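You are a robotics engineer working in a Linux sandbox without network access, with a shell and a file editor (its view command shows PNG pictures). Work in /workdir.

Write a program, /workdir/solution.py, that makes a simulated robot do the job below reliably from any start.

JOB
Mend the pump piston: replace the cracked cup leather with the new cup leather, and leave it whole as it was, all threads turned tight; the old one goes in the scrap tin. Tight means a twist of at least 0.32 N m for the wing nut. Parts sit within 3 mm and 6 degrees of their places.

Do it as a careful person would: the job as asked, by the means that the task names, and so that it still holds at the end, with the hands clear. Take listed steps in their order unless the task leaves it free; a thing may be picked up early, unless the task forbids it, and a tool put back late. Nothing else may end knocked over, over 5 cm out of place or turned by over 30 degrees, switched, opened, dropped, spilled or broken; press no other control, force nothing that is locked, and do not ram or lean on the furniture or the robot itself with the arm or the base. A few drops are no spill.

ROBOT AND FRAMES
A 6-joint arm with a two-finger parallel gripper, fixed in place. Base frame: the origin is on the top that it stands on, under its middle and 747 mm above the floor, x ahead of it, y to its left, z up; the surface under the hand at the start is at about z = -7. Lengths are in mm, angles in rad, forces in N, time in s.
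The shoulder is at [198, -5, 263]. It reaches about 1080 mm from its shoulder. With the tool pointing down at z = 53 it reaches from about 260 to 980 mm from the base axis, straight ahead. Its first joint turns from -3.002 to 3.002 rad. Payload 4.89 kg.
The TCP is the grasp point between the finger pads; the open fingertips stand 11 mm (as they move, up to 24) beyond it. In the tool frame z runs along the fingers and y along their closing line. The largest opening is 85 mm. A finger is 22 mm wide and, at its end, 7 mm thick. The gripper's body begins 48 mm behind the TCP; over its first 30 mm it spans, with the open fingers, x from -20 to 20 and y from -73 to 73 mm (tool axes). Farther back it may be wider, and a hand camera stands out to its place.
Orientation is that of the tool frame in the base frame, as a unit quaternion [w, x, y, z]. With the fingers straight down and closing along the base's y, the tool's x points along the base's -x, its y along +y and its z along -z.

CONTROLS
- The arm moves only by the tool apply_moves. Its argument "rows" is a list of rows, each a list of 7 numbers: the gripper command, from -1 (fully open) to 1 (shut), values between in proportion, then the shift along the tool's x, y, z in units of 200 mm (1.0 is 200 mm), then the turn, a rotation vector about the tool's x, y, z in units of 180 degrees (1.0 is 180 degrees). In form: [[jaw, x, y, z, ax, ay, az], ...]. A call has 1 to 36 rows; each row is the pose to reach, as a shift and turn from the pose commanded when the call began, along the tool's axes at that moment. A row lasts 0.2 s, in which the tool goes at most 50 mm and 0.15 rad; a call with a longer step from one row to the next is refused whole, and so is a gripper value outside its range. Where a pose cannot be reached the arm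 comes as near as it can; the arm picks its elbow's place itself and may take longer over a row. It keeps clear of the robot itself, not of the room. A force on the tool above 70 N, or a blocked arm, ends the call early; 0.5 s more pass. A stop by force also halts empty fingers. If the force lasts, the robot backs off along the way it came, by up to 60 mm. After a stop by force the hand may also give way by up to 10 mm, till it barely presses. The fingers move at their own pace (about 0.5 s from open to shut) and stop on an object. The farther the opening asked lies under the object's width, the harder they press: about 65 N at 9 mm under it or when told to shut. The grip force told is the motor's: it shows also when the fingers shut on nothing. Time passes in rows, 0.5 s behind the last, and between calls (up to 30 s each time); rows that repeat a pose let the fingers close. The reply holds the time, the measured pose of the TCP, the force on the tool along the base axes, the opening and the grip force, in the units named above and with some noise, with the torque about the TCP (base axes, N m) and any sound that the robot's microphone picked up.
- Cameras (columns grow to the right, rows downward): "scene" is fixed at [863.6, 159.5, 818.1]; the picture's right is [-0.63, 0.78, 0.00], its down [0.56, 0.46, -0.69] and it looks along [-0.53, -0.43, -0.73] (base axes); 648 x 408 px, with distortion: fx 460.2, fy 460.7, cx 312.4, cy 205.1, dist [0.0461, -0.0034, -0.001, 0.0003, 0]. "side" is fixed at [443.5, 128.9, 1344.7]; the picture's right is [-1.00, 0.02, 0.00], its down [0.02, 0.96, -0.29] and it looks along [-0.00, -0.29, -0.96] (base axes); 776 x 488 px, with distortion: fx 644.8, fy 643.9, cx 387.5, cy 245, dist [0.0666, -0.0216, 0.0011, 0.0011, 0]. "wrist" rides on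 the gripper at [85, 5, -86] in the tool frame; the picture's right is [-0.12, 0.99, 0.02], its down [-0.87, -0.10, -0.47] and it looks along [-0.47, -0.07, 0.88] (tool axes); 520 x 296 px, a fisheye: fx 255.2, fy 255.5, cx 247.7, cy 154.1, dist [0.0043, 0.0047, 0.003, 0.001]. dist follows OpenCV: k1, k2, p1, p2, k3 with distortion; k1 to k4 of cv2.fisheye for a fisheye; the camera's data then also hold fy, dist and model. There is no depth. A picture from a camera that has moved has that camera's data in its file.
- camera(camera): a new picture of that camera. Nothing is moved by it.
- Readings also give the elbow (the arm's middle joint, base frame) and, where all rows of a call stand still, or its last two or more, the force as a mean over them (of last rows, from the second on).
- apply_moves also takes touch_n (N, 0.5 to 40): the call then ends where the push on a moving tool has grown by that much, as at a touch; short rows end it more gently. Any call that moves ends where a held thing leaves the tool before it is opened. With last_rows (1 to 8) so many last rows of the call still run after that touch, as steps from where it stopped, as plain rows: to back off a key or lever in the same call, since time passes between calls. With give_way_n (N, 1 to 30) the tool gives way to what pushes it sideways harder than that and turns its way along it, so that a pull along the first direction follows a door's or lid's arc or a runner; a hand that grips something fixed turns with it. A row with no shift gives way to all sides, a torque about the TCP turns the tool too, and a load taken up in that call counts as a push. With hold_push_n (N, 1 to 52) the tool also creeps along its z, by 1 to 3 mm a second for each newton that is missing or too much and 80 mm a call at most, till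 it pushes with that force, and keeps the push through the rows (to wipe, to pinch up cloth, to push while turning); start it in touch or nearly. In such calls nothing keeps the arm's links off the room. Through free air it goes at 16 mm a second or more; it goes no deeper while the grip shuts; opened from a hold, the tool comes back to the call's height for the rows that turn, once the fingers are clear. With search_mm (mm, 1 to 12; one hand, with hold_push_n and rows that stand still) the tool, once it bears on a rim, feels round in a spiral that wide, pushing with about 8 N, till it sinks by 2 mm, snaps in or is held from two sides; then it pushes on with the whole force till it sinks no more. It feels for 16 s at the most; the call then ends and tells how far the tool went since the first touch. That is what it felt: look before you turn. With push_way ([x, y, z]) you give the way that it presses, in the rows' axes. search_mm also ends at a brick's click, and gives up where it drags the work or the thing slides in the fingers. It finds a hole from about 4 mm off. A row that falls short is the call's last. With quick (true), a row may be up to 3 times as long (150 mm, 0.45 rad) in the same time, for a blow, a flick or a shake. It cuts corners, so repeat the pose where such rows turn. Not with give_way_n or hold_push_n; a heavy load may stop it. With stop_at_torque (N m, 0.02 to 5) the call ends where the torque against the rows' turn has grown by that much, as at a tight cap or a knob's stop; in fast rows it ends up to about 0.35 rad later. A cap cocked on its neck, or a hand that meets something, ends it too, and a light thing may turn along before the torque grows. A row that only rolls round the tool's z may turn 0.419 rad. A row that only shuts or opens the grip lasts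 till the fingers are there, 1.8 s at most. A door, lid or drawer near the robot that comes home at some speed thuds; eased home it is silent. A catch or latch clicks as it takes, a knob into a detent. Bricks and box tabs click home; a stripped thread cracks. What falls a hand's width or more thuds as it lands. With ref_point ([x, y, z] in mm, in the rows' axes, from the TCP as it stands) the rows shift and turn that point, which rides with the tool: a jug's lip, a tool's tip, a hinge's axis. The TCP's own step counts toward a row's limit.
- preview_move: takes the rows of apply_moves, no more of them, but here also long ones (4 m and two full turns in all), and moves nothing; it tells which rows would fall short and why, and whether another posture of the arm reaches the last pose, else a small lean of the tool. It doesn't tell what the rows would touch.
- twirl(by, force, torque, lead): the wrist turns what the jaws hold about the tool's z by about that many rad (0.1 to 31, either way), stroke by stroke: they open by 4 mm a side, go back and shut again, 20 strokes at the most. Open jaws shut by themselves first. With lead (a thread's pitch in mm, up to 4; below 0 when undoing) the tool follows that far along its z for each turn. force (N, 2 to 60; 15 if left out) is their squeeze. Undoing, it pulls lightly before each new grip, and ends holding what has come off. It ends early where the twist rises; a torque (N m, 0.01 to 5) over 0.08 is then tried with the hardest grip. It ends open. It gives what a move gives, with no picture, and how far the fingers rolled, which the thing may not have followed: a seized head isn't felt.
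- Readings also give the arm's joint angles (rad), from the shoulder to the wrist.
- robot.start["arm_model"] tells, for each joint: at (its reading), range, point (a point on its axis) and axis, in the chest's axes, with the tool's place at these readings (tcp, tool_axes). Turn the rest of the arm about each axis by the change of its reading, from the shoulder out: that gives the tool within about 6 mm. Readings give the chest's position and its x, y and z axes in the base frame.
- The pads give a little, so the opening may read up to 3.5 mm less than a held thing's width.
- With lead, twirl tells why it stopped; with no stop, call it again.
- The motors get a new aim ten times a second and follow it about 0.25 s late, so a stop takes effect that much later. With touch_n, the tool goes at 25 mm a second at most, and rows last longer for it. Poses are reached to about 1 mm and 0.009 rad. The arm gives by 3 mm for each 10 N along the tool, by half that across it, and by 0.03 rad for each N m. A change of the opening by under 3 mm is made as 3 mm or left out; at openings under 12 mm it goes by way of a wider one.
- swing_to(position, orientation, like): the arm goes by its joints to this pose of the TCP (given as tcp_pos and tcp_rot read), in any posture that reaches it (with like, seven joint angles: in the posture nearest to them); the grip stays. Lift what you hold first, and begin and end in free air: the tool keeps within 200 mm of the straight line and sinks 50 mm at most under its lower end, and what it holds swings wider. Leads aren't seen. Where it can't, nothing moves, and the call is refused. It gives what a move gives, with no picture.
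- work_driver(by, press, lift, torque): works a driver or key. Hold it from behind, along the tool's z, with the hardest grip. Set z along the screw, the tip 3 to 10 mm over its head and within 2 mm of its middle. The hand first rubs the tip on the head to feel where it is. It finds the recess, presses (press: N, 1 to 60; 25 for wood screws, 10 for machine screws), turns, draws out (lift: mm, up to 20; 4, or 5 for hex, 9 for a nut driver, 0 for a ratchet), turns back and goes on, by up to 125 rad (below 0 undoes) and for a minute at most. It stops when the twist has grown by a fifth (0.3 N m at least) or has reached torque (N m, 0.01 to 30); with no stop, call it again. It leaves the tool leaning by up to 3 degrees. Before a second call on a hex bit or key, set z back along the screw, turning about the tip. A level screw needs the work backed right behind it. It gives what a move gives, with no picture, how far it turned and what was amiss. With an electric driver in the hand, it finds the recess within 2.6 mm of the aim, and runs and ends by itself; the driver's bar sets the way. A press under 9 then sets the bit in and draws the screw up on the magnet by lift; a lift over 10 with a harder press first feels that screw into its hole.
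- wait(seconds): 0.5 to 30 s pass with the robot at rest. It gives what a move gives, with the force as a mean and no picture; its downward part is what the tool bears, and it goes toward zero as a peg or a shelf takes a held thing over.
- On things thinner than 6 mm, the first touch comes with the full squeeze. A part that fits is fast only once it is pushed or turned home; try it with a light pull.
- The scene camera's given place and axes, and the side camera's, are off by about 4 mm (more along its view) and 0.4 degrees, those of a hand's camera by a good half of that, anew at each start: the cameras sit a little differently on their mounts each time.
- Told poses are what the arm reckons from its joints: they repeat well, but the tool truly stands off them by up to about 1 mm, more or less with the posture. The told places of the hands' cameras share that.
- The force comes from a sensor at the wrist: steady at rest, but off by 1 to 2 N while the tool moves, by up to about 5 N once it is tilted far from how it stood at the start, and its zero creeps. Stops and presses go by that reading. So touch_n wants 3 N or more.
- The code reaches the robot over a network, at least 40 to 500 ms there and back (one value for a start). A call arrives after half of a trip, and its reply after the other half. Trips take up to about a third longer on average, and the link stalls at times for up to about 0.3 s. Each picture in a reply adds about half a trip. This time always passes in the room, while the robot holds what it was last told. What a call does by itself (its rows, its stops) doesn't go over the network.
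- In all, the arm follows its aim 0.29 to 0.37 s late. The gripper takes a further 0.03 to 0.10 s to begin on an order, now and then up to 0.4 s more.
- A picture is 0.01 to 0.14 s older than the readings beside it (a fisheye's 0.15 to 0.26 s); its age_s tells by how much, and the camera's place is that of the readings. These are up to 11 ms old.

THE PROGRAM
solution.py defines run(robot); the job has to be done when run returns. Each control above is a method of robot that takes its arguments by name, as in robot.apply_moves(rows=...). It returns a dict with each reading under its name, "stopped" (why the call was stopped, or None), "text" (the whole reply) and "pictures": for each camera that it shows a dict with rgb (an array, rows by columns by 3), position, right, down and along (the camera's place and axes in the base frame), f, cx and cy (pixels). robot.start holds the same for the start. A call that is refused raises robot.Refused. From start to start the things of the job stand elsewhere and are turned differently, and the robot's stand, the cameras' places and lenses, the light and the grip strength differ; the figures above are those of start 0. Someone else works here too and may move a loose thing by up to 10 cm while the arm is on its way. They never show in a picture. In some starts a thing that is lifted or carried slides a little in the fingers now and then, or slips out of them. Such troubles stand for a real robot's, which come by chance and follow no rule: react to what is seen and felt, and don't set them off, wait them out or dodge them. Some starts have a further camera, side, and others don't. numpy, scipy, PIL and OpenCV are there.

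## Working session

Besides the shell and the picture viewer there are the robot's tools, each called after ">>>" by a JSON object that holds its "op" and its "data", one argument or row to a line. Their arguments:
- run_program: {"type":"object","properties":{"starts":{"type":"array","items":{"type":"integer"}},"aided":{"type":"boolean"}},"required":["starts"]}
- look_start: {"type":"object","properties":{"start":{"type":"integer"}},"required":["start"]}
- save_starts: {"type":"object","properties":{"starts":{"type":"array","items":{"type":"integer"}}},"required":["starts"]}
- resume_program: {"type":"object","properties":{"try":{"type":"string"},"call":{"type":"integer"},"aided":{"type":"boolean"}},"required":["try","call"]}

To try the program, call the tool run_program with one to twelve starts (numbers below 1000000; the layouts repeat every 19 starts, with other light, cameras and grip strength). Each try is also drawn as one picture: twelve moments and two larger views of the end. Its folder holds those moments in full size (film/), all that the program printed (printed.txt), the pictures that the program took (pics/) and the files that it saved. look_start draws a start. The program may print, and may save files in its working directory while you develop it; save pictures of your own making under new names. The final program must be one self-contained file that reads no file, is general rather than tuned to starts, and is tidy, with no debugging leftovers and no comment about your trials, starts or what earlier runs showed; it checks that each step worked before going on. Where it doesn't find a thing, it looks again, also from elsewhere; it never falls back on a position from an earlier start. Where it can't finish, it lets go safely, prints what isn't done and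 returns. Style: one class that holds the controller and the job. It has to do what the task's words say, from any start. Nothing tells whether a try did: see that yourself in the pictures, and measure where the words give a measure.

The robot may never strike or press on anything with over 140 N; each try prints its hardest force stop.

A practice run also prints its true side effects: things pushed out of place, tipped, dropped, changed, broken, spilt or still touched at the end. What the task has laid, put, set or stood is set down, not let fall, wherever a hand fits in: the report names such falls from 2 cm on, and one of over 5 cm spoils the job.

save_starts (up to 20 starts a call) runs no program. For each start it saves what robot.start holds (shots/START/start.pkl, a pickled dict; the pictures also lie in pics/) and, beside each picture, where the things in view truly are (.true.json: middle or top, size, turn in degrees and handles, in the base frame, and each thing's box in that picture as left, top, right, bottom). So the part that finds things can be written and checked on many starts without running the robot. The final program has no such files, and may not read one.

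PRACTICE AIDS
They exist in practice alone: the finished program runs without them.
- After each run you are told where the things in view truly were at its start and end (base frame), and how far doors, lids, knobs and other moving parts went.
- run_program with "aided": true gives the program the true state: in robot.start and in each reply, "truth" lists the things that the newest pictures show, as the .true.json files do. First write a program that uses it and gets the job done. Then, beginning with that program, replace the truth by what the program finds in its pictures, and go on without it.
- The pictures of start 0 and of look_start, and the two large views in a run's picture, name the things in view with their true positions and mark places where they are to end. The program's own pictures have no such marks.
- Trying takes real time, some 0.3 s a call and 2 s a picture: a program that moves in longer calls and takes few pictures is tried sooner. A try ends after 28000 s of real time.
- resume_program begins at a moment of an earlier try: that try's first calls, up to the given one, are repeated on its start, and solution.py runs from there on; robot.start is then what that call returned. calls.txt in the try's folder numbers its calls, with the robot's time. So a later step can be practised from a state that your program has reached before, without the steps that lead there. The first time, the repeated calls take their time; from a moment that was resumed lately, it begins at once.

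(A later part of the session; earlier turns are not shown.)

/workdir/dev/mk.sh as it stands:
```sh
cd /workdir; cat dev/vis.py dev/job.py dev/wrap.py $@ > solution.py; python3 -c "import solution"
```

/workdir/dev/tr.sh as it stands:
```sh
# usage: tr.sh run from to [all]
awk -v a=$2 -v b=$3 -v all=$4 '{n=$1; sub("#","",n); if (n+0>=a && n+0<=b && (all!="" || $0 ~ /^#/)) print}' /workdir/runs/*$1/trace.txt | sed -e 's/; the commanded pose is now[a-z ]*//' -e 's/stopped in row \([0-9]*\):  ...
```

```bash
cd /workdir && sed -n 110,165p runs/085_start1046/calls.txt | cut -c1-200; sed -n 1,140p dev/vis.py; cat dev/peek.py; cat dev/wrap.py
```

```text
110 268.0 s apply_moves
111 269.4 s apply_moves
112 272.0 s apply_moves
113 274.8 s apply_moves
114 277.3 s apply_moves
115 280.4 s apply_moves
116 280.7 s camera
117 283.1 s apply_moves
118 288.8 s apply_moves
119 289.2 s camera
120 290.8 s apply_moves
121 294.7 s apply_moves
122 296.2 s apply_moves
123 298.0 s apply_moves
124 302.2 s apply_moves
125 302.5 s camera
126 305.6 s apply_moves
127 305.9 s camera
128 308.9 s apply_moves
129 310.2 s apply_moves
130 313.1 s apply_moves
131 316.0 s apply_moves
132 318.6 s apply_moves
133 321.7 s apply_moves
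134 322.0 s camera
135 324.4 s apply_moves
136 330.4 s apply_moves
137 330.8 s camera
138 336.5 s apply_moves
139 336.8 s camera
140 338.4 s apply_moves
141 343.0 s apply_moves
142 344.6 s apply_moves
143 346.4 s apply_moves
144 349.6 s apply_moves
145 349.9 s camera
146 356.1 s apply_moves
147 357.5 s apply_moves
148 358.6 s apply_moves
149 360.2 s apply_moves
150 364.8 s apply_moves
151 366.4 s apply_moves
152 366.7 s camera
153 369.8 s apply_moves
154 370.3 s camera
155 374.0 s apply_moves
156 375.3 s apply_moves
157 376.5 s apply_moves
158 377.6 s apply_moves
159 378.8 s apply_moves
160 380.1 s apply_moves
161 381.3 s apply_moves
162 382.5 s apply_moves
163 383.6 s apply_moves
164 385.0 s apply_moves
165 386.2 s apply_moves
"""Mend the pump piston: strip the rod, swap the cup leather, build it up again and tighten the wing nut.

Lengths are in mm, angles in rad, forces in N.  Things are found by laying models of them over the edges in the
hand camera's pictures; heights, seats and the nut's twist are felt.
"""
from functools import lru_cache
from types import SimpleNamespace as Bag

import cv2
import numpy as np
from scipy.spatial import ConvexHull
from scipy.spatial.transform import Rotation

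UP = np.array([0., 0., 1.])
ROD_TOP = 160.
PITCH = 1.5
HUB_TOP = 13.8  # over the wing nut's foot
TIGHT, TWIST = .42, .65  # N m: the least that is taken for tight (.32 and a margin), and what the nut is given
HOLD_DOWN = 55.  # the push on the nut that keeps the loose jig from turning with it
GIVE, SWAY = .43, .1  # mm that the arm yields for each newton of a downward push: upward, and away from its base
BRISK, GENTLE, CREEP = 36., 14., 1.  # mm a row: with the hand empty, carrying a part, and about to touch
FIRST_JOINT, WRIST = np.array([60., 0., 0.]), -242 * UP  # points on joints' axes, in the base's and the tool's frame
ROLL_LIMIT = 2.75  # of the wrist's last joint
SWING_LIMIT = 1.82  # of the first joint; beyond it the upper arm meets the robot's stand
LEANS = -.5, 1.3  # how far the hand can lean near the bench, camera down and camera up
LEAFLET_SLOPE = .4  # how far the standing leaflets lean back for each mm of height
# Sizes at scale 1.  seat: height of the part's foot over the bench when it is on the rod; tips: height of the
# fingertips over its foot in the grip; waist: height of the middle of its widest stretch; squeeze: how far the
# opening asked lies under its width; either_way: whether it may end upside down.
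PARTS = {
    'old leather': Bag(seat=89., radius=28., height=16., tips=5., waist=9., squeeze=11., soft=True, either_way=True),
    'new leather': Bag(seat=89., radius=28., height=16., tips=5., waist=9., squeeze=11., soft=True, either_way=False),
    'spreader': Bag(seat=92.5, radius=23.5, height=25., tips=15., waist=17., squeeze=10., soft=False, either_way=True),
    'valve cage': Bag(seat=118.5, radius=19., height=30., tips=7., waist=18., squeeze=10., soft=False, either_way=True),
    'wing nut': Bag(seat=148.5, radius=24., height=26., tips=8., waist=20., squeeze=12., soft=False, either_way=False),
}
NUT, TUBES = 'wing nut', ('spreader', 'valve cage')
JOINTS = {'spreader': 105., 'old leather': 89.}  # the old leather's rim and foot, where it may cling to its neighbours
# Points on the outside of the fingers, the gripper's body, its camera and the wrist, in the tool's frame.
HAND = np.array([(i * x, j * y, z) for i in (-1, 1) for j in (-1, 1) for x, y, z in (
    (11, 42, 5), (16, 60, -25), (20, 73, -48), (20, 25, -48), (38, 15, -85), (42, 25, -150), (45, 45, -230),
    (60, 60, -330))] + [(x, y, -80) for x in (70, 112) for y in (-25, 30)], float)


# ---------------------------------------------------------------- poses

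def rot(vector):
    return Rotation.from_rotvec(vector).as_matrix()


def pose(p, R=np.eye(3), s=1.):
    """A frame at p with the axes R, for a model of scale s."""
    return Bag(p=np.array(p, float), R=R, s=s)


def compose(frame, local):
    return pose(frame.p + frame.R @ local.p, frame.R @ local.R, local.s)


def relative(frame, other):
    return pose((other.p - frame.p) @ frame.R, frame.R.T @ other.R, other.s)


def place(at, points):
    return at.p + at.s * np.asarray(points) @ at.R.T


def heading(vector):
    return np.arctan2(vector[1], vector[0])


def tilt(at):
    return np.arccos(np.clip(at.R[2, 2], -1, 1))


def stop_at(x, y, z, yaw=0., lean=0., cant=0.):
    """A stop on the tool's way.  From fingers straight down, it leans about the closing line and cants across it."""
    return np.array([x, y, z, yaw, lean, cant], float)


def tool_pose(stop):
    return pose(stop[:3], rot(stop[3] * UP) @ rot([0, np.pi + stop[4], 0]) @ rot([stop[5], 0, 0]))


def moved(stop, up=0., turn=0.):
    return stop + stop_at(0, 0, up, turn)


def upright(stop):
    return stop_at(*stop[:4])


def bearing(point):
    """The angle of the arm's first joint with the tool upright over a point."""
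    x, y = point[0] - FIRST_JOINT[0], point[1]
    return np.arctan2(y, x) - np.arcsin(133.3 / np.maximum(np.hypot(x, y), 133.3))


def wrist_underside(stop):
    """Points on the lower half of the joint that lies crosswise between the wrist and the forearm."""
    tool = tool_pose(stop)
    wrist = place(tool, WRIST)
    axes = rot(bearing(wrist) * UP)
    back = np.cross(axes[:, 1], tool.R[:, 2])
    points = [(56 * np.sin(a), y, -56 * np.cos(a)) for a in (-1.2, 0, 1.2) for y in np.linspace(-185, 35, 5)]
    return place(pose(wrist + 100 * back / np.linalg.norm(back), axes), points)


def within_reach(stop):
    """The nearest stop at which the upper arm neither swings nor, close by on the left, leans back into the stand."""
    wrist = place(tool_pose(stop), WRIST)
    swing, arm = bearing(wrist), wrist - FIRST_JOINT
    x, y, _ = rot((np.clip(swing, -SWING_LIMIT, SWING_LIMIT) - swing) * UP) @ arm - arm
    headroom = max(100., 1.67 * (np.hypot(*stop[:2]) - 240)) if swing > .45 else np.inf
    return stop + stop_at(x, y, min(0., headroom - stop[2]))


def screwed(stop, turn):
    """The stop after a turn that follows the rod's thread."""
    return moved(stop, turn * PITCH / (2 * np.pi), turn)


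def pressed(stop, force):
    """What to aim at so that the tool stays at a stop and pushes down with a force."""
    return stop - force * stop_at(SWAY * np.cos(bearing(stop)), SWAY * np.sin(bearing(stop)), GIVE)


def stalls(twists):
    """Whether a strong twist has stayed level over the last steps of a turn, as it does when the jig turns along."""
    return len(twists) > 4 and min(twists[-5:]) > .25 and abs(sum(twists[-2:]) - sum(twists[-5:-3])) < .1


def reach_of_tips(width):
    """How far the fingertips stand beyond the TCP at an opening."""
    return np.sqrt(57.1 ** 2 - (width / 2 - 4.9) ** 2) - 32.3


# ---------------------------------------------------------------- models

def ring(bore, radius, low, high, lit=(0, 0), taper=0.):
def run(robot):
    s = robot.start
    print(s.get("stopped"), s.get("tcp_pos"), s.get("force"))


import pickle, traceback, time, copy
_S = Bag(n=0, truth={}, pics=[], calls=[], lines=[], job=None, last=None)
_N = {'old leather': 'cracked cup leather', 'new leather': 'cup leather', 'spreader': 'brass spreader'}
def _f(v):
    if isinstance(v, Bag) and hasattr(v, 'p'):
        return '<%s y%.1f t%.1f%s%s>' % (_f(v.p), np.degrees(heading(v.R[:, 0])), np.degrees(tilt(v)), ' s%.3f' % np.max(v.s) if hasattr(v, 's') else '', ' sc%.2f' % v.score if hasattr(v, 'score') else '')
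    if isinstance(v, (np.ndarray, list, tuple)): return '[' + ' '.join(_f(x) for x in v) + ']'
    if isinstance(v, (float, np.floating)): return '%.2f' % v if abs(v) < 10 else '%.1f' % v
    return str(v)
def _t(n):
    t = _S.truth.get(_N.get(n, n))
    return '' if not t else '%s %s z%s y%s t%s' % (n, _f([int(x) for x in t['centre'][:2]]), int(t['foot_top_z'][0]), int(t['yaw']), t['tilt'])
def log(*a):
    line = '#%d %s' % (_S.n, ' '.join(_f(x) for x in a))
    for x in a:
        if isinstance(x, str) and x in PARTS and _t(x): line += ' | ' + _t(x)
    if a[0] in ('see jig', 'measured', 'felt', 'tight'): line += ' | ' + _t('piston jig')
    if a[0] in ('tight', 'started', 'pull', 'felt'): line += ' | ' + _t('wing nut')
    if a[0].startswith('tin'): line += ' | ' + _t('scrap tin')
    _S.lines.append(line)
    if a[0] == 'STEP' or a[0] == 'TROUBLE':
        st = {k: v for k, v in vars(_S.job).items() if k not in ('robot', 'reading') and not callable(v)}
        st['survey'] = [Bag(**{**vars(v), 'slopes': {}, 'rgb': v.rgb.astype(np.uint8), 'clear': v.clear > .5}) for v in st['survey']]
        if len(_S.lines) < 3000: pickle.dump(st, open('state_%d.pkl' % _S.n, 'wb'))
class _Spy:
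    def __init__(s, r):
        s._r = r; s.start = r.start; s.Refused = r.Refused; s._note(r.start)
    def _note(s, o):
        if 'tcp_pos' in o: _S.last = o
        t = o.get('truth')
        for th in ((t['things'] if isinstance(t, dict) else t) if t else []):
            if 'centre' in th: _S.truth[th['name']] = th
    def __getattr__(s, name):
        def call(**kw):
            o = getattr(s._r, name)(**kw); _S.n += 1; s._note(o); l = _S.last
            if name == 'camera':
                j = _S.job
                _S.pics.append(dict(tag=str(_S.n), n=_S.n, cam=kw['camera'], pic=o['pictures'][kw['camera']], tcp=l['tcp_pos'], rot=l['tcp_rot'], width=l['gripper_width'], truth=dict(_S.truth),
                                    mount=j.mount.copy(), jig=copy.deepcopy(j.jig), held=copy.deepcopy(j.held), stack=list(j.stack), by=[f.name for f in traceback.extract_stack()[-6:-1]]))
            else:
                w, x, y, z = o['tcp_rot']; R = Rotation.from_quat([x, y, z, w]).as_matrix()
                _S.lines.append('   %d t%.0f %s r%d p%s y%.1f j%.2f F%s T%s w%.1f g%.0f %s %s' % (_S.n, o['time_s'], traceback.extract_stack()[-4].name, len(kw.get('rows', [])), _f(o['tcp_pos']), np.degrees(heading(R[:, 1])) - 90, o['joint angles'][-1], _f(o.get('mean force', o['force'])), _f(o['wrist_torque']), o['gripper_width'], o['finger_force'], (o['stopped'] or '')[:50], ' '.join(x for x in o['text'].split('\n') if 'sound' in x or 'heard' in x or 'reach' in x)))
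            return o
        return call
def run(robot):
    t0 = time.process_time()
    try:
        _S.job = PistonJob(_Spy(robot))
        _dev(_S.job)
    except BaseException:
        _S.lines.append(traceback.format_exc()); print(traceback.format_exc()[-600:])
    finally:
        _S.lines.append('cpu %.0f' % (time.process_time() - t0))
        open('trace.txt', 'w').write('\n'.join(_S.lines) + '\n')
        pickle.dump(_S.pics, open('log.pkl', 'wb'))
def _dev(job):
    job.run()
```

View /workdir/runs/085_start1046/film.png

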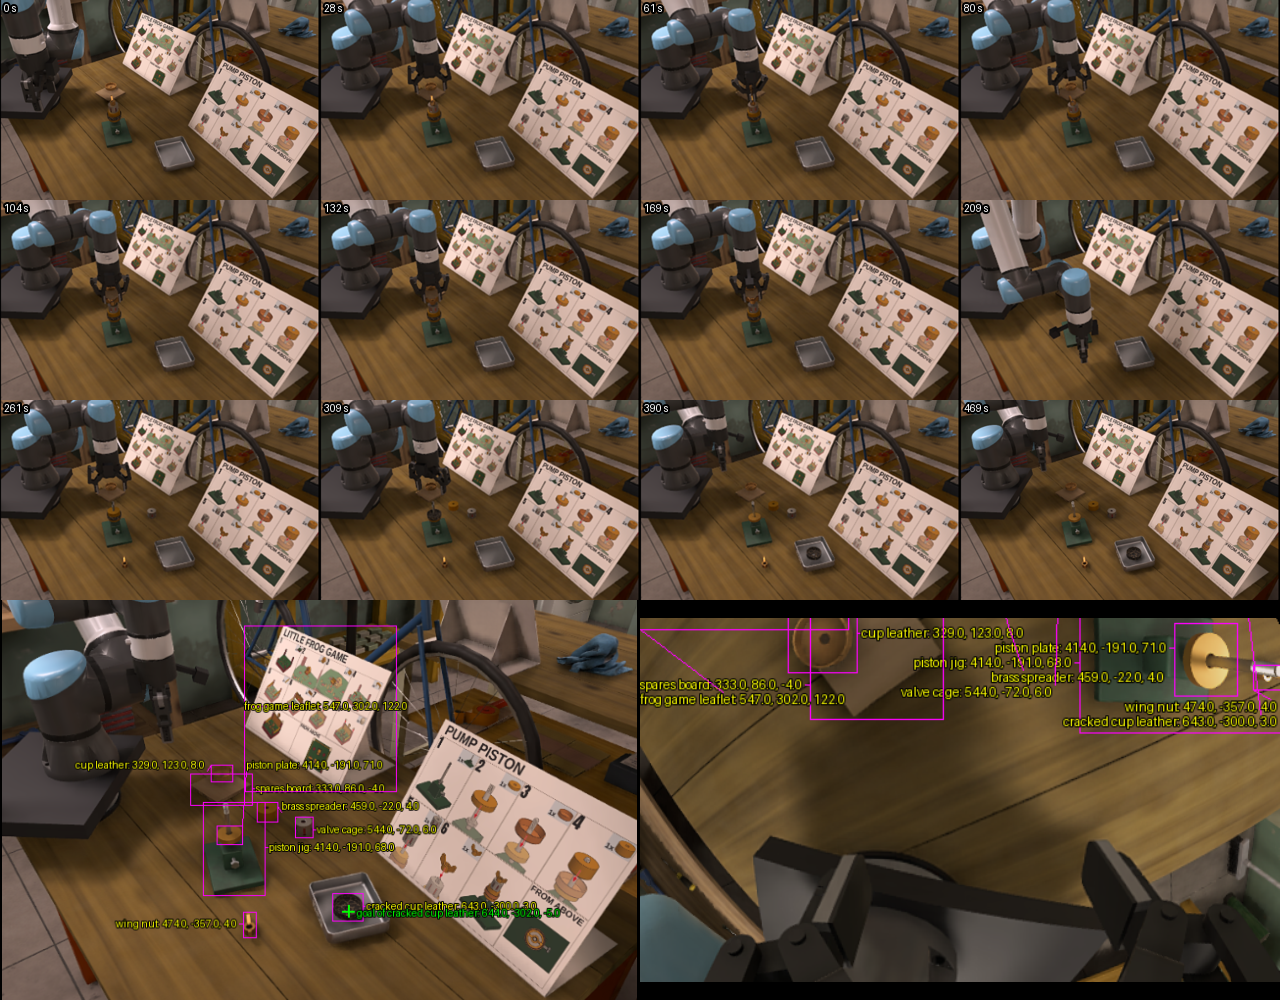

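```bash
cd /workdir && cat > dev/peek.py <<'E'
def run(robot):
    s = robot.start
    print(s.get("text"))
E
cp dev/peek.py solution.py
```

```text
(no output)
```

>>> {"op": "resume_program", "data": {
  "try": "085_start1046",
  "call": 155
}}

```text
start 1046: the program ran to its end; ended at 374 s after 0 calls; force stops 0; side effects: none; picture: runs/086_start1046/film.png
truly, at the start (base frame, mm): piston jig middle [414.0, -192.0, 68.0], turned -69.0 degrees; piston plate middle [414.0, -192.0, 71.0], turned -69.0 degrees; cup leather middle [329.0, 123.0, 8.0], turned 133.0 degrees; brass spreader middle [414.0, -192.0, 93.0], turned -69.0 degrees; valve cage middle [414.0, -192.0, 120.0], turned -69.0 degrees; wing nut middle [414.0, -192.0, 147.0], turned -69.0 degrees; cracked cup leather middle [414.0, -192.0, 84.0], turned -69.0 degrees; scrap tin top [643.0, -302.0, -5.0], turned -70.0 degrees
truly, at the end (base frame, mm): piston jig middle [414.0, -191.0, 68.0], turned -69.0 degrees; piston plate middle [414.0, -191.0, 71.0], turned -69.0 degrees; cup leather middle [329.0, 123.0, 8.0], turned 133.0 degrees; brass spreader middle [459.0, -22.0, 4.0], turned -69.0 degrees; valve cage middle [544.0, -72.0, 6.0], turned -39.0 degrees; wing nut middle [474.0, -357.0, 4.0], turned 104.0 degrees; cracked cup leather middle [643.0, -300.0, 3.0], turned 56.0 degrees; scrap tin top [644.0, -302.0, -5.0], turned -70.0 degrees; spares board middle [333.0, 86.0, -4.0], turned -41.0 degrees; frog game leaflet middle [547.0, 302.0, 122.0], turned -48.0 degrees
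time_s: 374.0
tcp_pos: [266.7, -24.1, 199.7]
tcp_rot: [0.001, 0.986, 0.169, 0.002]
force: [-0.5, -0.2, 0.1]
wrist_torque: [0.04, -0.07, -0.01]
gripper_width: 85.2
finger_force: 0.1
joint angles: [-0.817, -0.857, 0.0, 2.686, 1.834, 1.571, 1.986]
elbow: [-155.0, 239.0, 541.9]
out of reach, approached as far as the arm can: row 11 (row 11: the arm would meet the robot's body; short by 21.0 mm and 0.07 rad)
joints allow a turn about the tool's z of: [1.047, 0.0]
chest position: [0.0, -0.2, 262.9]
chest axes: [[1.0, 0.0, 0.0], [0.0, 1.0, 0.0], [0.0, 0.0, 1.0]]
```

```bash
cd /workdir && sh dev/mk.sh
```

```text
(no output)
```

>>> {"op": "run_program", "data": {
  "starts": [1046],
  "aided": true
}}

```text
start 1046: the program ran to its end; ended at 853 s after 359 calls; force stops 0; side effects: none; picture: runs/087_start1046/film.png
truly, at the start (base frame, mm): piston jig middle [414.0, -192.0, 68.0], turned -69.0 degrees; piston plate middle [414.0, -192.0, 71.0], turned -69.0 degrees; cup leather middle [329.0, 123.0, 8.0], turned 133.0 degrees; brass spreader middle [414.0, -192.0, 93.0], turned -69.0 degrees; valve cage middle [414.0, -192.0, 120.0], turned -69.0 degrees; wing nut middle [414.0, -192.0, 147.0], turned -69.0 degrees; cracked cup leather middle [414.0, -192.0, 84.0], turned -69.0 degrees; scrap tin top [643.0, -302.0, -5.0], turned -70.0 degrees
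truly, at the end (base frame, mm): piston jig middle [416.0, -192.0, 68.0], turned -70.0 degrees; piston plate middle [416.0, -192.0, 71.0], turned -70.0 degrees; cup leather middle [416.0, -192.0, 84.0], turned 133.0 degrees; brass spreader middle [416.0, -192.0, 92.0], turned -73.0 degrees; valve cage middle [416.0, -192.0, 119.0], turned -40.0 degrees; wing nut middle [416.0, -192.0, 146.0], turned 15.0 degrees; cracked cup leather middle [643.0, -300.0, 3.0], turned 56.0 degrees; scrap tin top [644.0, -302.0, -5.0], turned -70.0 degrees; scrap tin middle [644.0, -302.0, 6.0], turned -70.0 degrees; spares board middle [333.0, 86.0, -4.0], turned -41.0 degrees
```

```bash
cd /workdir && grep -n "STEP\|TROUBLE" runs/087_start1046/trace.txt | head -30; W=190 sh dev/tr.sh 087_start1046 150 185 all
```

```text
1:#0 STEP 0 find the things
15:#18 STEP 1 loosen the wing nut
33:#34 STEP 2 take the wing nut off
100:#91 STEP 3 take the valve cage off
119:#107 STEP 4 take the spreader off
141:#125 STEP 5 put the old leather in the scrap tin
168:#147 STEP 6 put the new leather on
193:#168 STEP 7 put the spreader on
216:#187 STEP 8 put the valve cage on
239:#206 STEP 9 put the wing nut on
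267:#229 STEP 10 tighten the wing nut
   150 t366 look_round r8 p[331.5 122.9 86.0] y-115.2 j1.97 F[-0.50 -0.10 -0.10] T[0.04 -0.08 0.00] w85.2 g0  
#151 see part new leather <[328.5 123.2 0.27] y134.9 t0.7 sc0.83> 0.79 False [0.45 0.25] | new leather [329 123] z1 y133 t0
#151 grip new leather [328.5 123.2 26.1 -0.96 0.00 0.00] 0.00 0.00 | new leather [329 123] z1 y133 t0
   152 t371 travel r13 p[328.4 123.0 39.8] y-54.9 j0.92 F[-0.10 -0.60 0.30] T[0.09 -0.01 0.00] w72.4 g0  
   153 t375 grip r13 p[329.0 122.6 19.4] y-54.9 j0.92 F[-0.24 -0.22 0.32] T[0.02 -0.06 -0.01] w72.4 g0  
#153 short new leather 0.00 | new leather [329 123] z1 y133 t0
   154 t378 grip r6 p[328.7 122.8 25.5] y-54.9 j0.92 F[-0.60 -0.20 1.62] T[0.07 0.01 -0.01] w48.4 g34  
#154 closed new leather <[0.51 0.00 25.2] y180.0 t179.9> | new leather [328 123] z1 y134 t0
   155 t380 pick_up r4 p[328.3 122.6 70.8] y-54.9 j0.92 F[-0.40 -0.20 -1.00] T[0.04 -0.04 -0.03] w48.4 g34  
   156 t388 travel r36 p[414.3 -192.8 199.6] y-54.9 j0.12 F[-0.40 0.10 -0.20] T[-0.01 -0.04 -0.02] w48.4 g34  
   157 t390 travel r4 p[414.3 -192.5 183.7] y-54.9 j0.12 F[-0.60 -0.20 -0.10] T[0.04 -0.07 0.01] w48.4 g34  
#158 held new leather <[1.15 -0.18 24.9] y-180.0 t179.8> 0.58 [0.64 -0.18 -0.34] | new leather [414 -192] z159 y134 t0
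#158 over rod 0.61 [-0.20 0.69 0.00]
   159 t391 put_on r1 p[414.4 -192.5 181.8] y-54.9 j0.12 F[-0.20 -0.50 0.00] T[0.08 -0.02 0.01] w48.4 g34  
   160 t393 put_on r4 p[413.9 -192.3 173.9] y-54.9 j0.12 F[-0.39 -0.23 -0.08] T[0.03 -0.04 0.00] w48.4 g34  
   161 t396 feel_down r12 p[414.5 -193.0 161.4] y-54.9 j0.12 F[-0.70 -0.50 0.00] T[0.08 -0.09 0.00] w48.4 g33  
   162 t401 feel_down r12 p[414.7 -192.9 100.8] y-54.9 j0.12 F[-0.10 -0.60 0.70] T[0.07 -0.04 -0.01] w48.4 g34 stopped in row 11: the force on the tool changed b 
#162 slid new leather 0.00 0.00 -68.7 -0.54 | new leather [414 -193] z76 y134 t0
   163 t403 release r2 p[414.6 -192.9 100.7] y-54.9 j0.12 F[-0.40 -0.21 0.06] T[0.04 -0.03 -0.01] w68.4 g0  
   164 t405 travel r8 p[413.6 -192.0 199.9] y-54.9 j0.12 F[-0.33 -0.09 -0.58] T[0.02 -0.04 -0.01] w85.2 g0  
   165 t407 look_round r3 p[413.6 -192.0 199.8] y-70.4 j0.39 F[-0.20 -0.40 -0.30] T[0.07 -0.04 -0.02] w85.2 g0  
   167 t410 look_round r10 p[413.8 -191.9 199.6] y-250.4 j-2.75 F[-0.20 -0.20 -0.30] T[0.03 -0.03 -0.01] w85.2 g0  
#168 see jig new leather True <[414.1 -192.2 -9.03] y111.1 t0.0 sc0.69> 0.69 332.1 190.8 [0.72 -0.34 0.00] | new leather [414 -192] z76 y134 t0 | piston jig [414 -192] z-9 y-69 t0
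#168 STEP 7 put the spreader on
   169 t416 travel r19 p[454.0 -22.4 86.0] y19.5 j-0.74 F[-0.29 -0.12 -0.04] T[0.02 -0.08 0.00] w85.2 g0  
   171 t419 look_round r8 p[454.4 -22.3 85.7] y-115.3 j1.61 F[-0.50 -0.50 -0.10] T[0.08 -0.06 0.00] w85.2 g0  
#172 see part spreader <[453.1 -22.0 -8.21] y0.6 t0.0 sc0.85> 0.82 False [0.28 0.29] | spreader [453 -22] z-9 y-69 t0
#172 grip spreader [453.1 -22.0 29.1 -1.49 0.00 0.00] 0.00 0.00 | spreader [453 -22] z-9 y-69 t0
   173 t423 travel r9 p[453.5 -22.4 41.9] y-85.4 j1.09 F[-0.50 -0.10 0.50] T[0.02 -0.07 0.00] w63.2 g0  
   174 t427 grip r12 p[453.5 -22.2 23.8] y-85.4 j1.09 F[-0.29 -0.06 -0.03] T[0.03 -0.07 0.01] w63.2 g0  
#174 short spreader 0.00 | spreader [453 -22] z-9 y-69 t0
   175 t429 grip r6 p[453.1 -22.1 29.2] y-85.4 j1.09 F[-0.46 -0.18 0.34] T[0.10 0.00 0.00] w43.6 g59  
#175 closed spreader <[0.11 0.03 37.4] y94.0 t179.8> | spreader [453 -22] z-9 y-71 t0
   176 t431 pick_up r4 p[453.3 -22.1 73.9] y-85.4 j1.09 F[-0.40 0.20 -3.00] T[-0.03 -0.05 -0.02] w43.6 g58  
   177 t437 travel r23 p[414.4 -192.8 195.6] y-85.4 j0.65 F[-0.30 -0.50 -2.50] T[0.08 -0.03 0.00] w43.6 g58  
#178 held spreader <[-0.49 0.02 37.9] y94.0 t179.6> 0.80 [-0.61 -0.01 0.45] | spreader [414 -193] z158 y-71 t0
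#178 over rod 0.68 [-0.18 0.25 0.00]
   179 t438 put_on r1 p[414.4 -191.8 194.4] y-85.4 j0.66 F[-0.10 -0.50 -2.60] T[0.08 -0.01 0.00] w43.6 g58  
   180 t440 put_on r4 p[414.4 -191.9 186.3] y-85.4 j0.66 F[-0.49 -0.29 -2.67] T[0.04 -0.08 0.00] w43.6 g59  
   181 t444 feel_down r12 p[414.5 -192.0 174.0] y-85.4 j0.66 F[-0.70 -0.40 -2.20] T[0.06 -0.09 0.01] w43.6 g59  
   182 t448 feel_down r12 p[414.4 -192.0 118.0] y-85.4 j0.66 F[-0.30 -0.50 -2.80] T[0.07 -0.03 0.01] w43.6 g59 stopped in row 10: the force on the tool changed b 
#182 slid spreader 0.00 0.00 -64.5 0.27 | spreader [414 -192] z80 y-71 t0
   183 t450 release r2 p[414.4 -192.0 118.0] y-85.4 j0.66 F[-0.31 -0.36 -0.61] T[0.02 -0.07 0.01] w59.2 g0  
   184 t452 travel r8 p[414.5 -192.1 199.2] y-85.4 j0.66 F[-0.50 -0.30 -0.33] T[0.04 -0.06 -0.01] w85.2 g0  
```

```bash
cd /workdir && ls runs/085_start1046/pics | head -30; cat runs/085_start1046/pics/$(ls runs/085_start1046/pics | grep json | sed -n 5p); sed -n 140,540p dev/vis.py
```

```text
000_scene.json
000_scene.png
000_side.json
000_side.png
000_wrist.json
000_wrist.png
005_wrist.json
005_wrist.png
007_wrist.json
007_wrist.png
010_wrist.json
010_wrist.png
012_wrist.json
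012_wrist.png
015_wrist.json
015_wrist.png
017_wrist.json
017_wrist.png
020_wrist.json
020_wrist.png
022_wrist.json
022_wrist.png
025_wrist.json
025_wrist.png
027_wrist.json
027_wrist.png
047_wrist.json
047_wrist.png
049_wrist.json
049_wrist.png
{"position": [433.7, -127.9, 482.6], "right": [0.8858, -0.4641, 0.002], "down": [-0.4192, -0.7983, 0.4324], "along": [-0.1991, -0.3838, -0.9017], "f": 255.5, "cx": 253.9, "cy": 149.9, "fy": 255.8, "dist": [0.0243, 0.0141, 0.0002, 0.0015], "model": "fisheye", "age_s": 0.19}def ring(bore, radius, low, high, lit=(0, 0), taper=0.):
    """An upright tube.  Each row of its edges holds a point, the edge's direction and its lighter side (0: either).

    lit tells whether the top face is known to be lighter than what lies inside it, and than what lies outside it.
    taper is how much both radii shrink for each mm down from the top.
    """
    def at_height(r, z):
        return r - taper * (high - z)

    def edge(r, a, z, way, side=0):
        return (at_height(r, z) * np.cos(a), at_height(r, z) * np.sin(a), z, *way, side)

    def holds(q):
        r, z = np.hypot(q[..., 0], q[..., 1]), q[..., 2]
        return (r > at_height(bore, z) + .1) & (r < at_height(radius, z) - .1) & (z > low + .1) & (z < high - .1)

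    def flanks(eye):
        spread = np.arccos(min(1., radius / np.hypot(*eye[:2])))
        return [edge(radius, heading(eye) + way * spread, z, UP)
                for way in (-1, 1) for z in np.arange(low + 2, high - 1, 3.) if spread]

    edges = [edge(r, a, z, (-np.sin(a), np.cos(a), 0), side * (z == high))
             for r, side in ((bore, lit[0]), (radius, -lit[1])) if r
             for a in np.linspace(0, 2 * np.pi, int(14 + 1.5 * r), endpoint=False) for z in (low, high)]
    return Bag(edges=np.array(edges), holds=holds, flanks=flanks)


def prism(face, sweep):
    """A convex face swept along a vector, in the same form as a ring."""
    near = np.array(face, float)
    far = near + sweep
    edges = []
    for a, b in [*zip(near, np.roll(near, 1, 0)), *zip(far, np.roll(far, 1, 0)), *zip(near, far)]:
        length = np.linalg.norm(b - a)
        edges += [(*p, *(b - a) / length, 0) for p in np.linspace(a, b, int(1.5 * np.sqrt(length)) + 2)[1:-1]]
    planes = np.unique(ConvexHull(np.vstack([near, far])).equations.round(6), axis=0)
    return Bag(edges=np.array(edges), holds=lambda q: (q @ planes[:, :3].T + planes[:, 3] < -.1).all(-1),
               flanks=lambda eye: [])


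def slab(length, width, low, high):
    return prism([(i * length / 2, j * width / 2, low) for i, j in ((1, 1), (-1, 1), (-1, -1), (1, -1))],
                 (high - low) * UP)


@lru_cache(None)
def part_shape(name, z=0.):
    """A part of the piston with its foot at height z."""
    if name == NUT:
        wing = (8, 0), (24, 14.5), (24, 26), (17, 26), (8, 13)
        return [ring(5.4, 10.4, z, z + 13.4),
                *(prism([(side * x, -3, z + h) for x, h in wing], (0, 6, 0)) for side in (-1, 1))]
    part = PARTS[name]
    if part.soft:
        return [ring(5.5, 25.8, z, z + 4), ring(25.8, part.radius, z, z + 16.3, [name == 'new leather'] * 2, .09)]
    bore, height = (5.4, 25.) if name == 'spreader' else (6.6, 30.)
    return [ring(bore, part.radius, z, z + height, (1, 0))]


def part_points(name, at):
    return place(at, np.vstack([solid.edges[:, :3] for solid in part_shape(name)]))


def middle(name, at):
    return place(at, PARTS[name].height / 2 * UP)


def turned_over(name, at):
    """The pose of a part that fills the same room the other way up."""
    return pose(place(at, PARTS[name].height * UP), at.R @ rot([np.pi, 0, 0]), at.s)


def jig_shape(names=()):
    """The jig with its rod and piston plate, and these parts on the rod."""
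    shape = [slab(149, 98.5, 0, 12), slab(48, 39, 12, 57), ring(0, 24, 79, 89), ring(0, 4.5, 89, ROD_TOP)]
    return shape + [solid for name in names for solid in part_shape(name, PARTS[name].seat)]


def hidden(shape, points, eye):
    """Which points the shape hides from the eye, all in the shape's frame."""
    rays = eye - points
    rays /= np.linalg.norm(rays, axis=1, keepdims=True)
    along = points[:, None] + rays[:, None] * np.r_[.6, 1.2, 2:30:1.5, 30:170:4.][:, None]
    return np.any([solid.holds(along).any(1) for solid in shape], axis=0)


def outline(view, shape, at):
    """The edges of a shape that the camera sees, in the shape's frame."""
    eye = (view.pos - at.p) @ at.R / at.s
    edges = np.vstack([solid.edges for solid in shape] + [edge for solid in shape for edge in solid.flanks(eye)])
    return edges[~hidden(shape, edges[:, :3], eye)]


# ---------------------------------------------------------------- pictures

def make_view(picture):
    return Bag(rgb=picture['rgb'].astype(np.float32), pos=np.array(picture['position'], float),
               axes=np.array([picture['right'], picture['down'], picture['along']], float),
               f=np.array([picture['f'], picture.get('fy', picture['f'])]), c=np.array([picture['cx'], picture['cy']]),
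               dist=np.array(picture.get('dist', np.zeros(5))), fisheye=picture.get('model') == 'fisheye',
               clear=np.ones(picture['rgb'].shape[:2], np.float32), slopes={})


def remount(view, change):
    """The view with its camera shifted and turned on the hand."""
    shift, turn = view.tool.R @ change[:3], rot(view.tool.R @ change[3:])
    return Bag(**{**vars(view), 'pos': view.pos + shift, 'axes': view.axes @ turn.T})


def project(view, points):
    x, y, z = np.moveaxis((points - view.pos) @ view.axes.T, -1, 0)
    if view.fisheye:
        r = np.hypot(x, y) + 1e-9
        angle = np.arctan2(r, z)
        gain = angle * np.polyval([*view.dist[3::-1], 1], np.minimum(angle ** 2, 2.5)) / r
        return np.stack([x * gain, y * gain], -1) * view.f + view.c
    k1, k2, p1, p2, k3 = view.dist
    x, y = x / np.maximum(z, 1e-3), y / np.maximum(z, 1e-3)
    r2 = np.minimum(x * x + y * y, 1.2)
    gain = np.polyval([k3, k2, k1, 1], r2)
    return np.stack([x * gain + 2 * p1 * x * y + p2 * (r2 + 2 * x * x),
                     y * gain + 2 * p2 * x * y + p1 * (r2 + 2 * y * y)], -1) * view.f + view.c


def sample(image, pixels):
    return cv2.remap(image, np.clip(pixels, -9, 9999).astype(np.float32), None, cv2.INTER_LINEAR)


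def slopes(view, blur):
    """Colour gradients along columns and rows, in units of the picture's own grain."""
    if blur not in view.slopes:
        colours = view.rgb @ np.float32([[.58, .58, .58], [1.1, -1.1, 0], [.6, .6, -1.2]]).T
        smooth = cv2.GaussianBlur(colours, (0, 0), blur)
        gx, gy = cv2.Scharr(smooth, -1, 1, 0), cv2.Scharr(smooth, -1, 0, 1)
        grain = np.sqrt(np.percentile((gx ** 2 + gy ** 2).sum(-1), 40))
        view.slopes[blur] = gx / grain, gy / grain
    return view.slopes[blur]


def edge_pixels(view, edges, at, shifts=0.):
    """Where edge points lie in the picture, and the normals of the edges there."""
    points = place(at, edges[:, :3]) + shifts
    pixels = project(view, points)
    along = project(view, points + .3 * edges[:, 3:6] @ at.R.T) - pixels
    return pixels, along[..., ::-1] * [-1, 1] / (np.linalg.norm(along, axis=-1, keepdims=True) + 1e-9)


def edge_power(view, pixels, normals, sides, blur):
    """The squared gradient across the edges, and how well (-1 to 1) the picture bears these edges out."""
    gx, gy = (sample(g, pixels) for g in slopes(view, blur))
    rise = gx * normals[..., :1] + gy * normals[..., 1:]
    across, total = (rise ** 2).sum(-1), (gx ** 2 + gy ** 2).sum(-1)
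    return across, (2 * across - total) / (total + 8) * sample(view.clear, pixels) * (rise[..., 0] * sides >= 0)


def match(views, shape, at, shifts=np.zeros((1, 3)), blur=.7, most=400):
    """How well the shape agrees with the pictures at each shift from a pose."""
    total, weight = 0., 0.
    for view in views:
        edges = outline(view, shape, at)
        edges = edges[np.unique(np.linspace(0, len(edges) - 1, most).astype(int))]
        pixels, normals = edge_pixels(view, edges, at, shifts[:, None])
        total += edge_power(view, pixels, normals, edges[:, 6], blur)[1].mean(1)
        weight += sample(view.clear, pixels).mean(1)
    return total / np.maximum(weight, .6)


def evidence(views, shape, at):
    """Grows with each edge of the shape that the pictures show, and falls with each that they lack."""
    return sum((match([view], shape, at)[0] - .2) * len(outline(view, shape, at)) for view in views)


def firmness(views, shape, at):
    """The agreement of those edges whose direction fares worst; straight seams and rims alone earn nothing."""
    worst = []
    for view in views:
        edges = outline(view, shape, at)
        pixels, normals = edge_pixels(view, edges, at, np.zeros((1, 1, 3)))
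        agree = edge_power(view, pixels, normals, edges[:, 6], .7)[1][0]
        shares = np.cos(heading(normals[0].T) - np.arange(6)[:, None] * np.pi / 6) ** 4
        worst.append((shares @ agree / np.maximum(shares @ sample(view.clear, pixels)[0], 3.)).min())
    return np.mean(worst)


def grid(radius, step):
    a = np.arange(-(radius // step), radius // step + 1) * step
    shifts = np.stack(np.meshgrid(a, a, [0.]), -1).reshape(-1, 3)
    return shifts[np.linalg.norm(shifts, axis=1) <= radius]


def nearest_edges(view, shape, at, reach):
    """The shape's edge points, each with the picture's edge next to it, its normal and a weight."""
    edges = outline(view, shape, at)
    pixels, normals = edge_pixels(view, edges, at)
    steps = np.arange(-reach - 1, reach + 1.1, .5)
    lines = pixels[:, None] + steps[:, None] * normals[:, None]
    power, agree = edge_power(view, lines, normals[:, None], edges[:, 6:], .7)
    power = cv2.blur(np.sqrt(power), (3, 1))
    before, here, after = power[:, :-2], power[:, 1:-1], power[:, 2:]
    merit = ((here > before) & (here >= after)) * agree[:, 1:-1].clip(0) * np.exp(-(steps[1:-1] / reach) ** 2)
    best = np.arange(len(edges)), merit.argmax(1)
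    bend = np.maximum(2 * here - before - after, 1e-6)
    offset = steps[1:-1][best[1]] + .25 * ((after - before) / bend)[best].clip(-1, 1)
    return edges[:, :3], pixels + offset[:, None] * normals, normals, merit[best]


def fit(views, shape, start, slack, frame=np.eye(3), mount_slack=(0,) * 6, reaches=(4, 3, 2, 1.5, 1.5)):
    """Draws a shape onto the edges in the pictures.

    slack tells how far the pose may be off: shifts and turns about the frame's axes, then the scale.  mount_slack
    tells the same of the camera on the hand.  The result is a pose with its score and the change of the mount.
    """
    slack = np.r_[slack, mount_slack]
    free = np.diag(slack)[slack > 0]

    def state(x):
        d = x @ free
        return (pose(start.p + frame @ d[:3], rot(frame @ d[3:6]) @ start.R, start.s + d[6]),
                [remount(view, d[7:]) for view in views])

    def misses(x):
        at, seen = state(x)
        return np.concatenate([((project(view, place(at, points)) - goals) * normals).sum(1)
                               for view, (points, goals, normals, _) in zip(seen, edges)])

    x = np.zeros(len(free))
    for reach in reaches:
        found, seen = state(x)
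        edges = [nearest_edges(view, shape, found, reach) for view in seen]
        merit, miss = np.concatenate([edge[3] for edge in edges]), misses(x)
        slope = np.stack([misses(x + .01 * unit) - miss for unit in np.eye(len(x))], 1) / .01
        step = np.zeros(len(x))
        for _ in range(5):
            weighted = slope.T * merit / (1 + (2 * (miss + slope @ step) / reach) ** 2) ** 2
            step = -np.linalg.solve(weighted @ slope + np.eye(len(x)), weighted @ miss + x)
        x += step
    found, seen = state(x)
    found.score, found.mount = match(seen, shape, found)[0], (x @ free)[7:]
    return found


def mask_hull(view, corners, margin=3):
    hull = cv2.convexHull(np.clip(project(view, corners), -2000, 2000).astype(np.int32))
    cv2.fillConvexPoly(view.clear, hull, 0)
    cv2.polylines(view.clear, [hull], True, 0, 2 * margin)


def hand_view(picture, tool, width, mount):
    """A picture of the hand's camera, with the fingers masked out."""
    view = make_view(picture)
    view.tool = tool
    view = remount(view, mount)
    tip, half = reach_of_tips(width), width / 2
    fingers = [(11, [(half, tip), (half + 8, tip), (half + 13, tip - 40), (half, tip - 40)]),
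               (16, [(half + 2, tip - 38), (half + 22, tip - 38), (half + 36, tip - 60), (75, -60), (8, -60)])]
    for depth, section in fingers:
        for side in (-1, 1):
            mask_hull(view, place(tool, [(x, side * y, z) for x in (-depth, depth) for y, z in section]), 2)
    mask_hull(view, place(tool, [(x, y, -46) for x in (-22, 22) for y in (-40, 40)]))
    if view.fisheye:
        rows, columns = np.indices(view.clear.shape)
        view.clear[np.hypot(columns - view.c[0], rows - view.c[1]) > .5 * view.clear.shape[1]] = 0
    return view


# ---------------------------------------------------------------- the bench from above

def top_view(views, centre, radius, step):
    """The pictures laid flat on the level plane through a point, as logarithms of colour ratios and of brightness."""
    a = np.arange(-radius, radius + 1., step)
    cells = np.stack(np.meshgrid(a, a, [0.]), -1)[:, :, 0] + centre
    rgb, count = 0., 0.
    for view in views:
        pixels = project(view, cells)
        seen = sample(view.clear, pixels) > .99
        rgb, count = rgb + sample(cv2.blur(view.rgb, (3, 3)), pixels) * seen[..., None], count + seen
    r, g, b = np.moveaxis(np.log(rgb / np.maximum(count, 1)[..., None] + 6), -1, 0)
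    return Bag(cells=cells, step=step, seen=count > 0, red=r - g, yellow=g - b, light=(r + g + b) / 3,
               warmth=r - g + .4 * (g - b))


def distance(top, point):
    return np.linalg.norm(top.cells[..., :2] - point[:2], axis=-1)


def disk(size):
    return cv2.getStructuringElement(cv2.MORPH_ELLIPSE, (size, size))


def peaks(top, values, count, apart):
    """The indices of the highest values that lie so far apart."""
    values, found = values.copy(), []
    for _ in range(count):
        found.append(np.unravel_index(values.argmax(), values.shape))
        values[distance(top, top.cells[found[-1]]) < apart] = -np.inf
    return found


PATCH_YAWS = np.arange(0, np.pi, np.pi / 18)


def patch_scores(top, inside, outside, length, width):
    """For each yaw and cell, how much it looks like the middle of a rectangle of one colour on another."""
    a = np.arange(-(120 // top.step), 120 // top.step + 1) * top.step
    x, y = np.meshgrid(a, a)

    def mean(values, band):
        kernel = np.float32(band / band.sum())
        return (cv2.filter2D(np.float32(values * top.seen), -1, kernel, borderType=cv2.BORDER_CONSTANT)
                / np.maximum(cv2.filter2D(np.float32(top.seen), -1, kernel, borderType=cv2.BORDER_CONSTANT), .5))

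    scores = []
    for yaw in PATCH_YAWS:
        out = np.maximum(abs(x * np.cos(yaw) + y * np.sin(yaw)) - length / 2,
                         abs(y * np.cos(yaw) - x * np.sin(yaw)) - width / 2)
        scores.append(mean(inside, (out > -30) & (out < -2)) * mean(outside, (out > 2) & (out < 24)) ** 2)
    return np.array(scores)


def best_patches(top, scores, count):
    return [Bag(p=top.cells[i], R=rot(PATCH_YAWS[scores[:, i[0], i[1]].argmax()] * UP), score=scores.max(0)[i])
            for i in peaks(top, scores.max(0), count, 120)]


def green_plates(groups, centre, radius, step, count):
    """The likeliest places of the jig's green plate on the wooden bench, from groups of pictures."""
    scores = 0.
    for views in groups:
        top = top_view(views, centre, radius, step)
        white = top.seen & (top.light >= np.percentile(top.light[top.seen], 85))
        red, yellow = top.red - .7 * np.median(top.red[white]), top.yellow - .5 * np.median(top.yellow[white])
        green = np.clip((-.05 - red) / .2, 0, 1) * np.clip((yellow + .12) / .1, 0, 1)
        wood = np.clip((red + .06) / .1, 0, 1) * np.clip((red + yellow) / .1, 0, 1)
        scores += patch_scores(top, green, wood, 146, 98) ** 2
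    return best_patches(top, scores * (abs(distance(top, np.zeros(2)) - 575) < 325), count)


def warmth_at(views, point):
    top = top_view(views, point, 20, 2.)
    return np.median(top.warmth[abs(distance(top, point) - 13) < 5])


def rest_poses(name, bench, scale, tumbled):
    """The ways in which a part can lie with its middle over a point of the bench."""
    part = PARTS[name]
    if name == NUT:
        ways = [(0, 0, 12, np.pi)] + [(np.pi / 2, .31, 16, 2 * np.pi), (np.pi / 2, -.31, 16, 2 * np.pi),
                                      (2.1, 0, 16, 2 * np.pi), (np.pi, 0, 12, np.pi)] * tumbled
    elif part.soft:
        ways = [(0, 0, 1, 0), (.26, 0, 8, 2 * np.pi)] + [(1.48, 0, 16, 2 * np.pi), (np.pi, 0, 1, 0)] * tumbled
    else:
        ways = [(0, 0, 1, 0)] + [(np.pi / 2, 0, 10, np.pi)] * tumbled
    poses = []
    for tipped, rolled, count, span in ways:
        for yaw in np.linspace(0, span, count, endpoint=False):
            at = pose(bench, rot(yaw * UP) @ rot([tipped, 0, 0]) @ rot(rolled * UP), scale)
            at.p += bench - [*middle(name, at)[:2], part_points(name, at)[:, 2].min()]
            poses.append(at)
    return poses


def scan(views, shape, poses, radius, step, count, plane=np.eye(3)):
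    """The best few of these poses, each shifted in a plane to where it agrees most with the pictures."""
    shifts, found = grid(radius, step) @ plane.T, []
    nearest = min(np.linalg.norm(view.pos - poses[0].p) for view in views)
    blur = float(np.clip(round(.6 * step * views[0].f[0] / nearest * 2) / 2, .7, 2))
    for at in poses:
        scores = match(views, shape, at, shifts, blur, 100)
        found.append(Bag(**vars(pose(at.p + shifts[scores.argmax()], at.R, at.s)), score=scores.max()))
    return sorted(found, key=lambda at: -at.score)[:count]


def small_things(views, centre, radius):
    """Places on a level plane where edges run all ways, as they do round a small part and not in the wood's grain."""
    total, weight = 0., 0.
    for view in views:
        top = top_view([view], centre, radius, 2.5)
        inner = cv2.erode(np.float32(top.seen), np.ones((5, 5)))
        colours = cv2.GaussianBlur(np.float32(np.dstack([top.light, 3 * top.red, 2 * top.yellow])), (0, 0), .8)
        gx, gy = cv2.Sobel(colours, -1, 1, 0), cv2.Sobel(colours, -1, 0, 1)
        xx, xy, yy = (gx * gx).sum(-1), (gx * gy).sum(-1), (gy * gy).sum(-1)
        xx, xy, yy = (cv2.GaussianBlur(v * inner / (xx + yy + .25), (0, 0), 6) for v in (xx, xy, yy))
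        total, weight = total + xx + yy - np.hypot(xx - yy, 2 * xy), weight + cv2.GaussianBlur(inner, (0, 0), 6)
    return top, total / np.maximum(weight, .6)


def changes(before, after, centre, radius):
    """How much each place on a level plane differs between two sets of pictures that were taken from the same poses."""
    gaps = []
    for old, new in zip(before, after):
        was, top = (top_view([view], centre, radius, 2.5) for view in (old, new))
        gap = np.dstack([top.light - was.light, 3 * (top.red - was.red), 2 * (top.yellow - was.yellow)])
        gap = np.minimum(np.linalg.norm(gap - np.median(gap[top.seen], axis=0), axis=-1) - .08, .4).clip(0)
        gaps.append(np.where(top.seen & was.seen, cv2.GaussianBlur(gap * top.seen * was.seen, (0, 0), 4), np.inf))
    return top, np.nan_to_num(np.min(gaps, axis=0), posinf=0.)
```

```bash
cd /workdir && cp dev/peek.py solution.py
```

```text
(no output)
```

>>> {"op": "resume_program", "data": {
  "try": "085_start1046",
  "call": 159
}}

```text
start 1046: the program ran to its end; ended at 379 s after 0 calls; force stops 0; side effects: none; picture: runs/088_start1046/film.png
truly, at the start (base frame, mm): piston jig middle [414.0, -192.0, 68.0], turned -69.0 degrees; piston plate middle [414.0, -192.0, 71.0], turned -69.0 degrees; cup leather middle [329.0, 123.0, 8.0], turned 133.0 degrees; brass spreader middle [414.0, -192.0, 93.0], turned -69.0 degrees; valve cage middle [414.0, -192.0, 120.0], turned -69.0 degrees; wing nut middle [414.0, -192.0, 147.0], turned -69.0 degrees; cracked cup leather middle [414.0, -192.0, 84.0], turned -69.0 degrees; scrap tin top [643.0, -302.0, -5.0], turned -70.0 degrees
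truly, at the end (base frame, mm): piston jig middle [414.0, -191.0, 68.0], turned -69.0 degrees; piston plate middle [414.0, -191.0, 71.0], turned -69.0 degrees; cup leather middle [329.0, 123.0, 8.0], turned 133.0 degrees; brass spreader middle [459.0, -22.0, 4.0], turned -69.0 degrees; valve cage middle [544.0, -72.0, 6.0], turned -39.0 degrees; wing nut middle [474.0, -357.0, 4.0], turned 104.0 degrees; cracked cup leather middle [643.0, -300.0, 3.0], turned 56.0 degrees; scrap tin top [644.0, -302.0, -5.0], turned -70.0 degrees; spares board middle [333.0, 86.0, -4.0], turned -41.0 degrees; frog game leaflet middle [547.0, 302.0, 122.0], turned -48.0 degrees
time_s: 378.8
tcp_pos: [266.8, -24.2, 209.0]
tcp_rot: [0.001, 0.986, 0.169, -0.003]
force: [-0.5, -0.5, -0.3]
wrist_torque: [0.06, -0.05, -0.01]
gripper_width: 85.2
finger_force: 0.1
joint angles: [-0.806, -0.853, 0.0, 2.658, 1.803, 1.578, 1.998]
elbow: [-157.0, 236.0, 542.9]
out of reach, approached as far as the arm can: row 1 (row 1: the arm would meet the robot's body; short by 6.0 mm and 0.0 rad)
joints allow a turn about the tool's z of: [1.047, 0.0]
chest position: [0.0, -0.2, 262.9]
chest axes: [[1.0, 0.0, 0.0], [0.0, 1.0, 0.0], [0.0, 0.0, 1.0]]
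```

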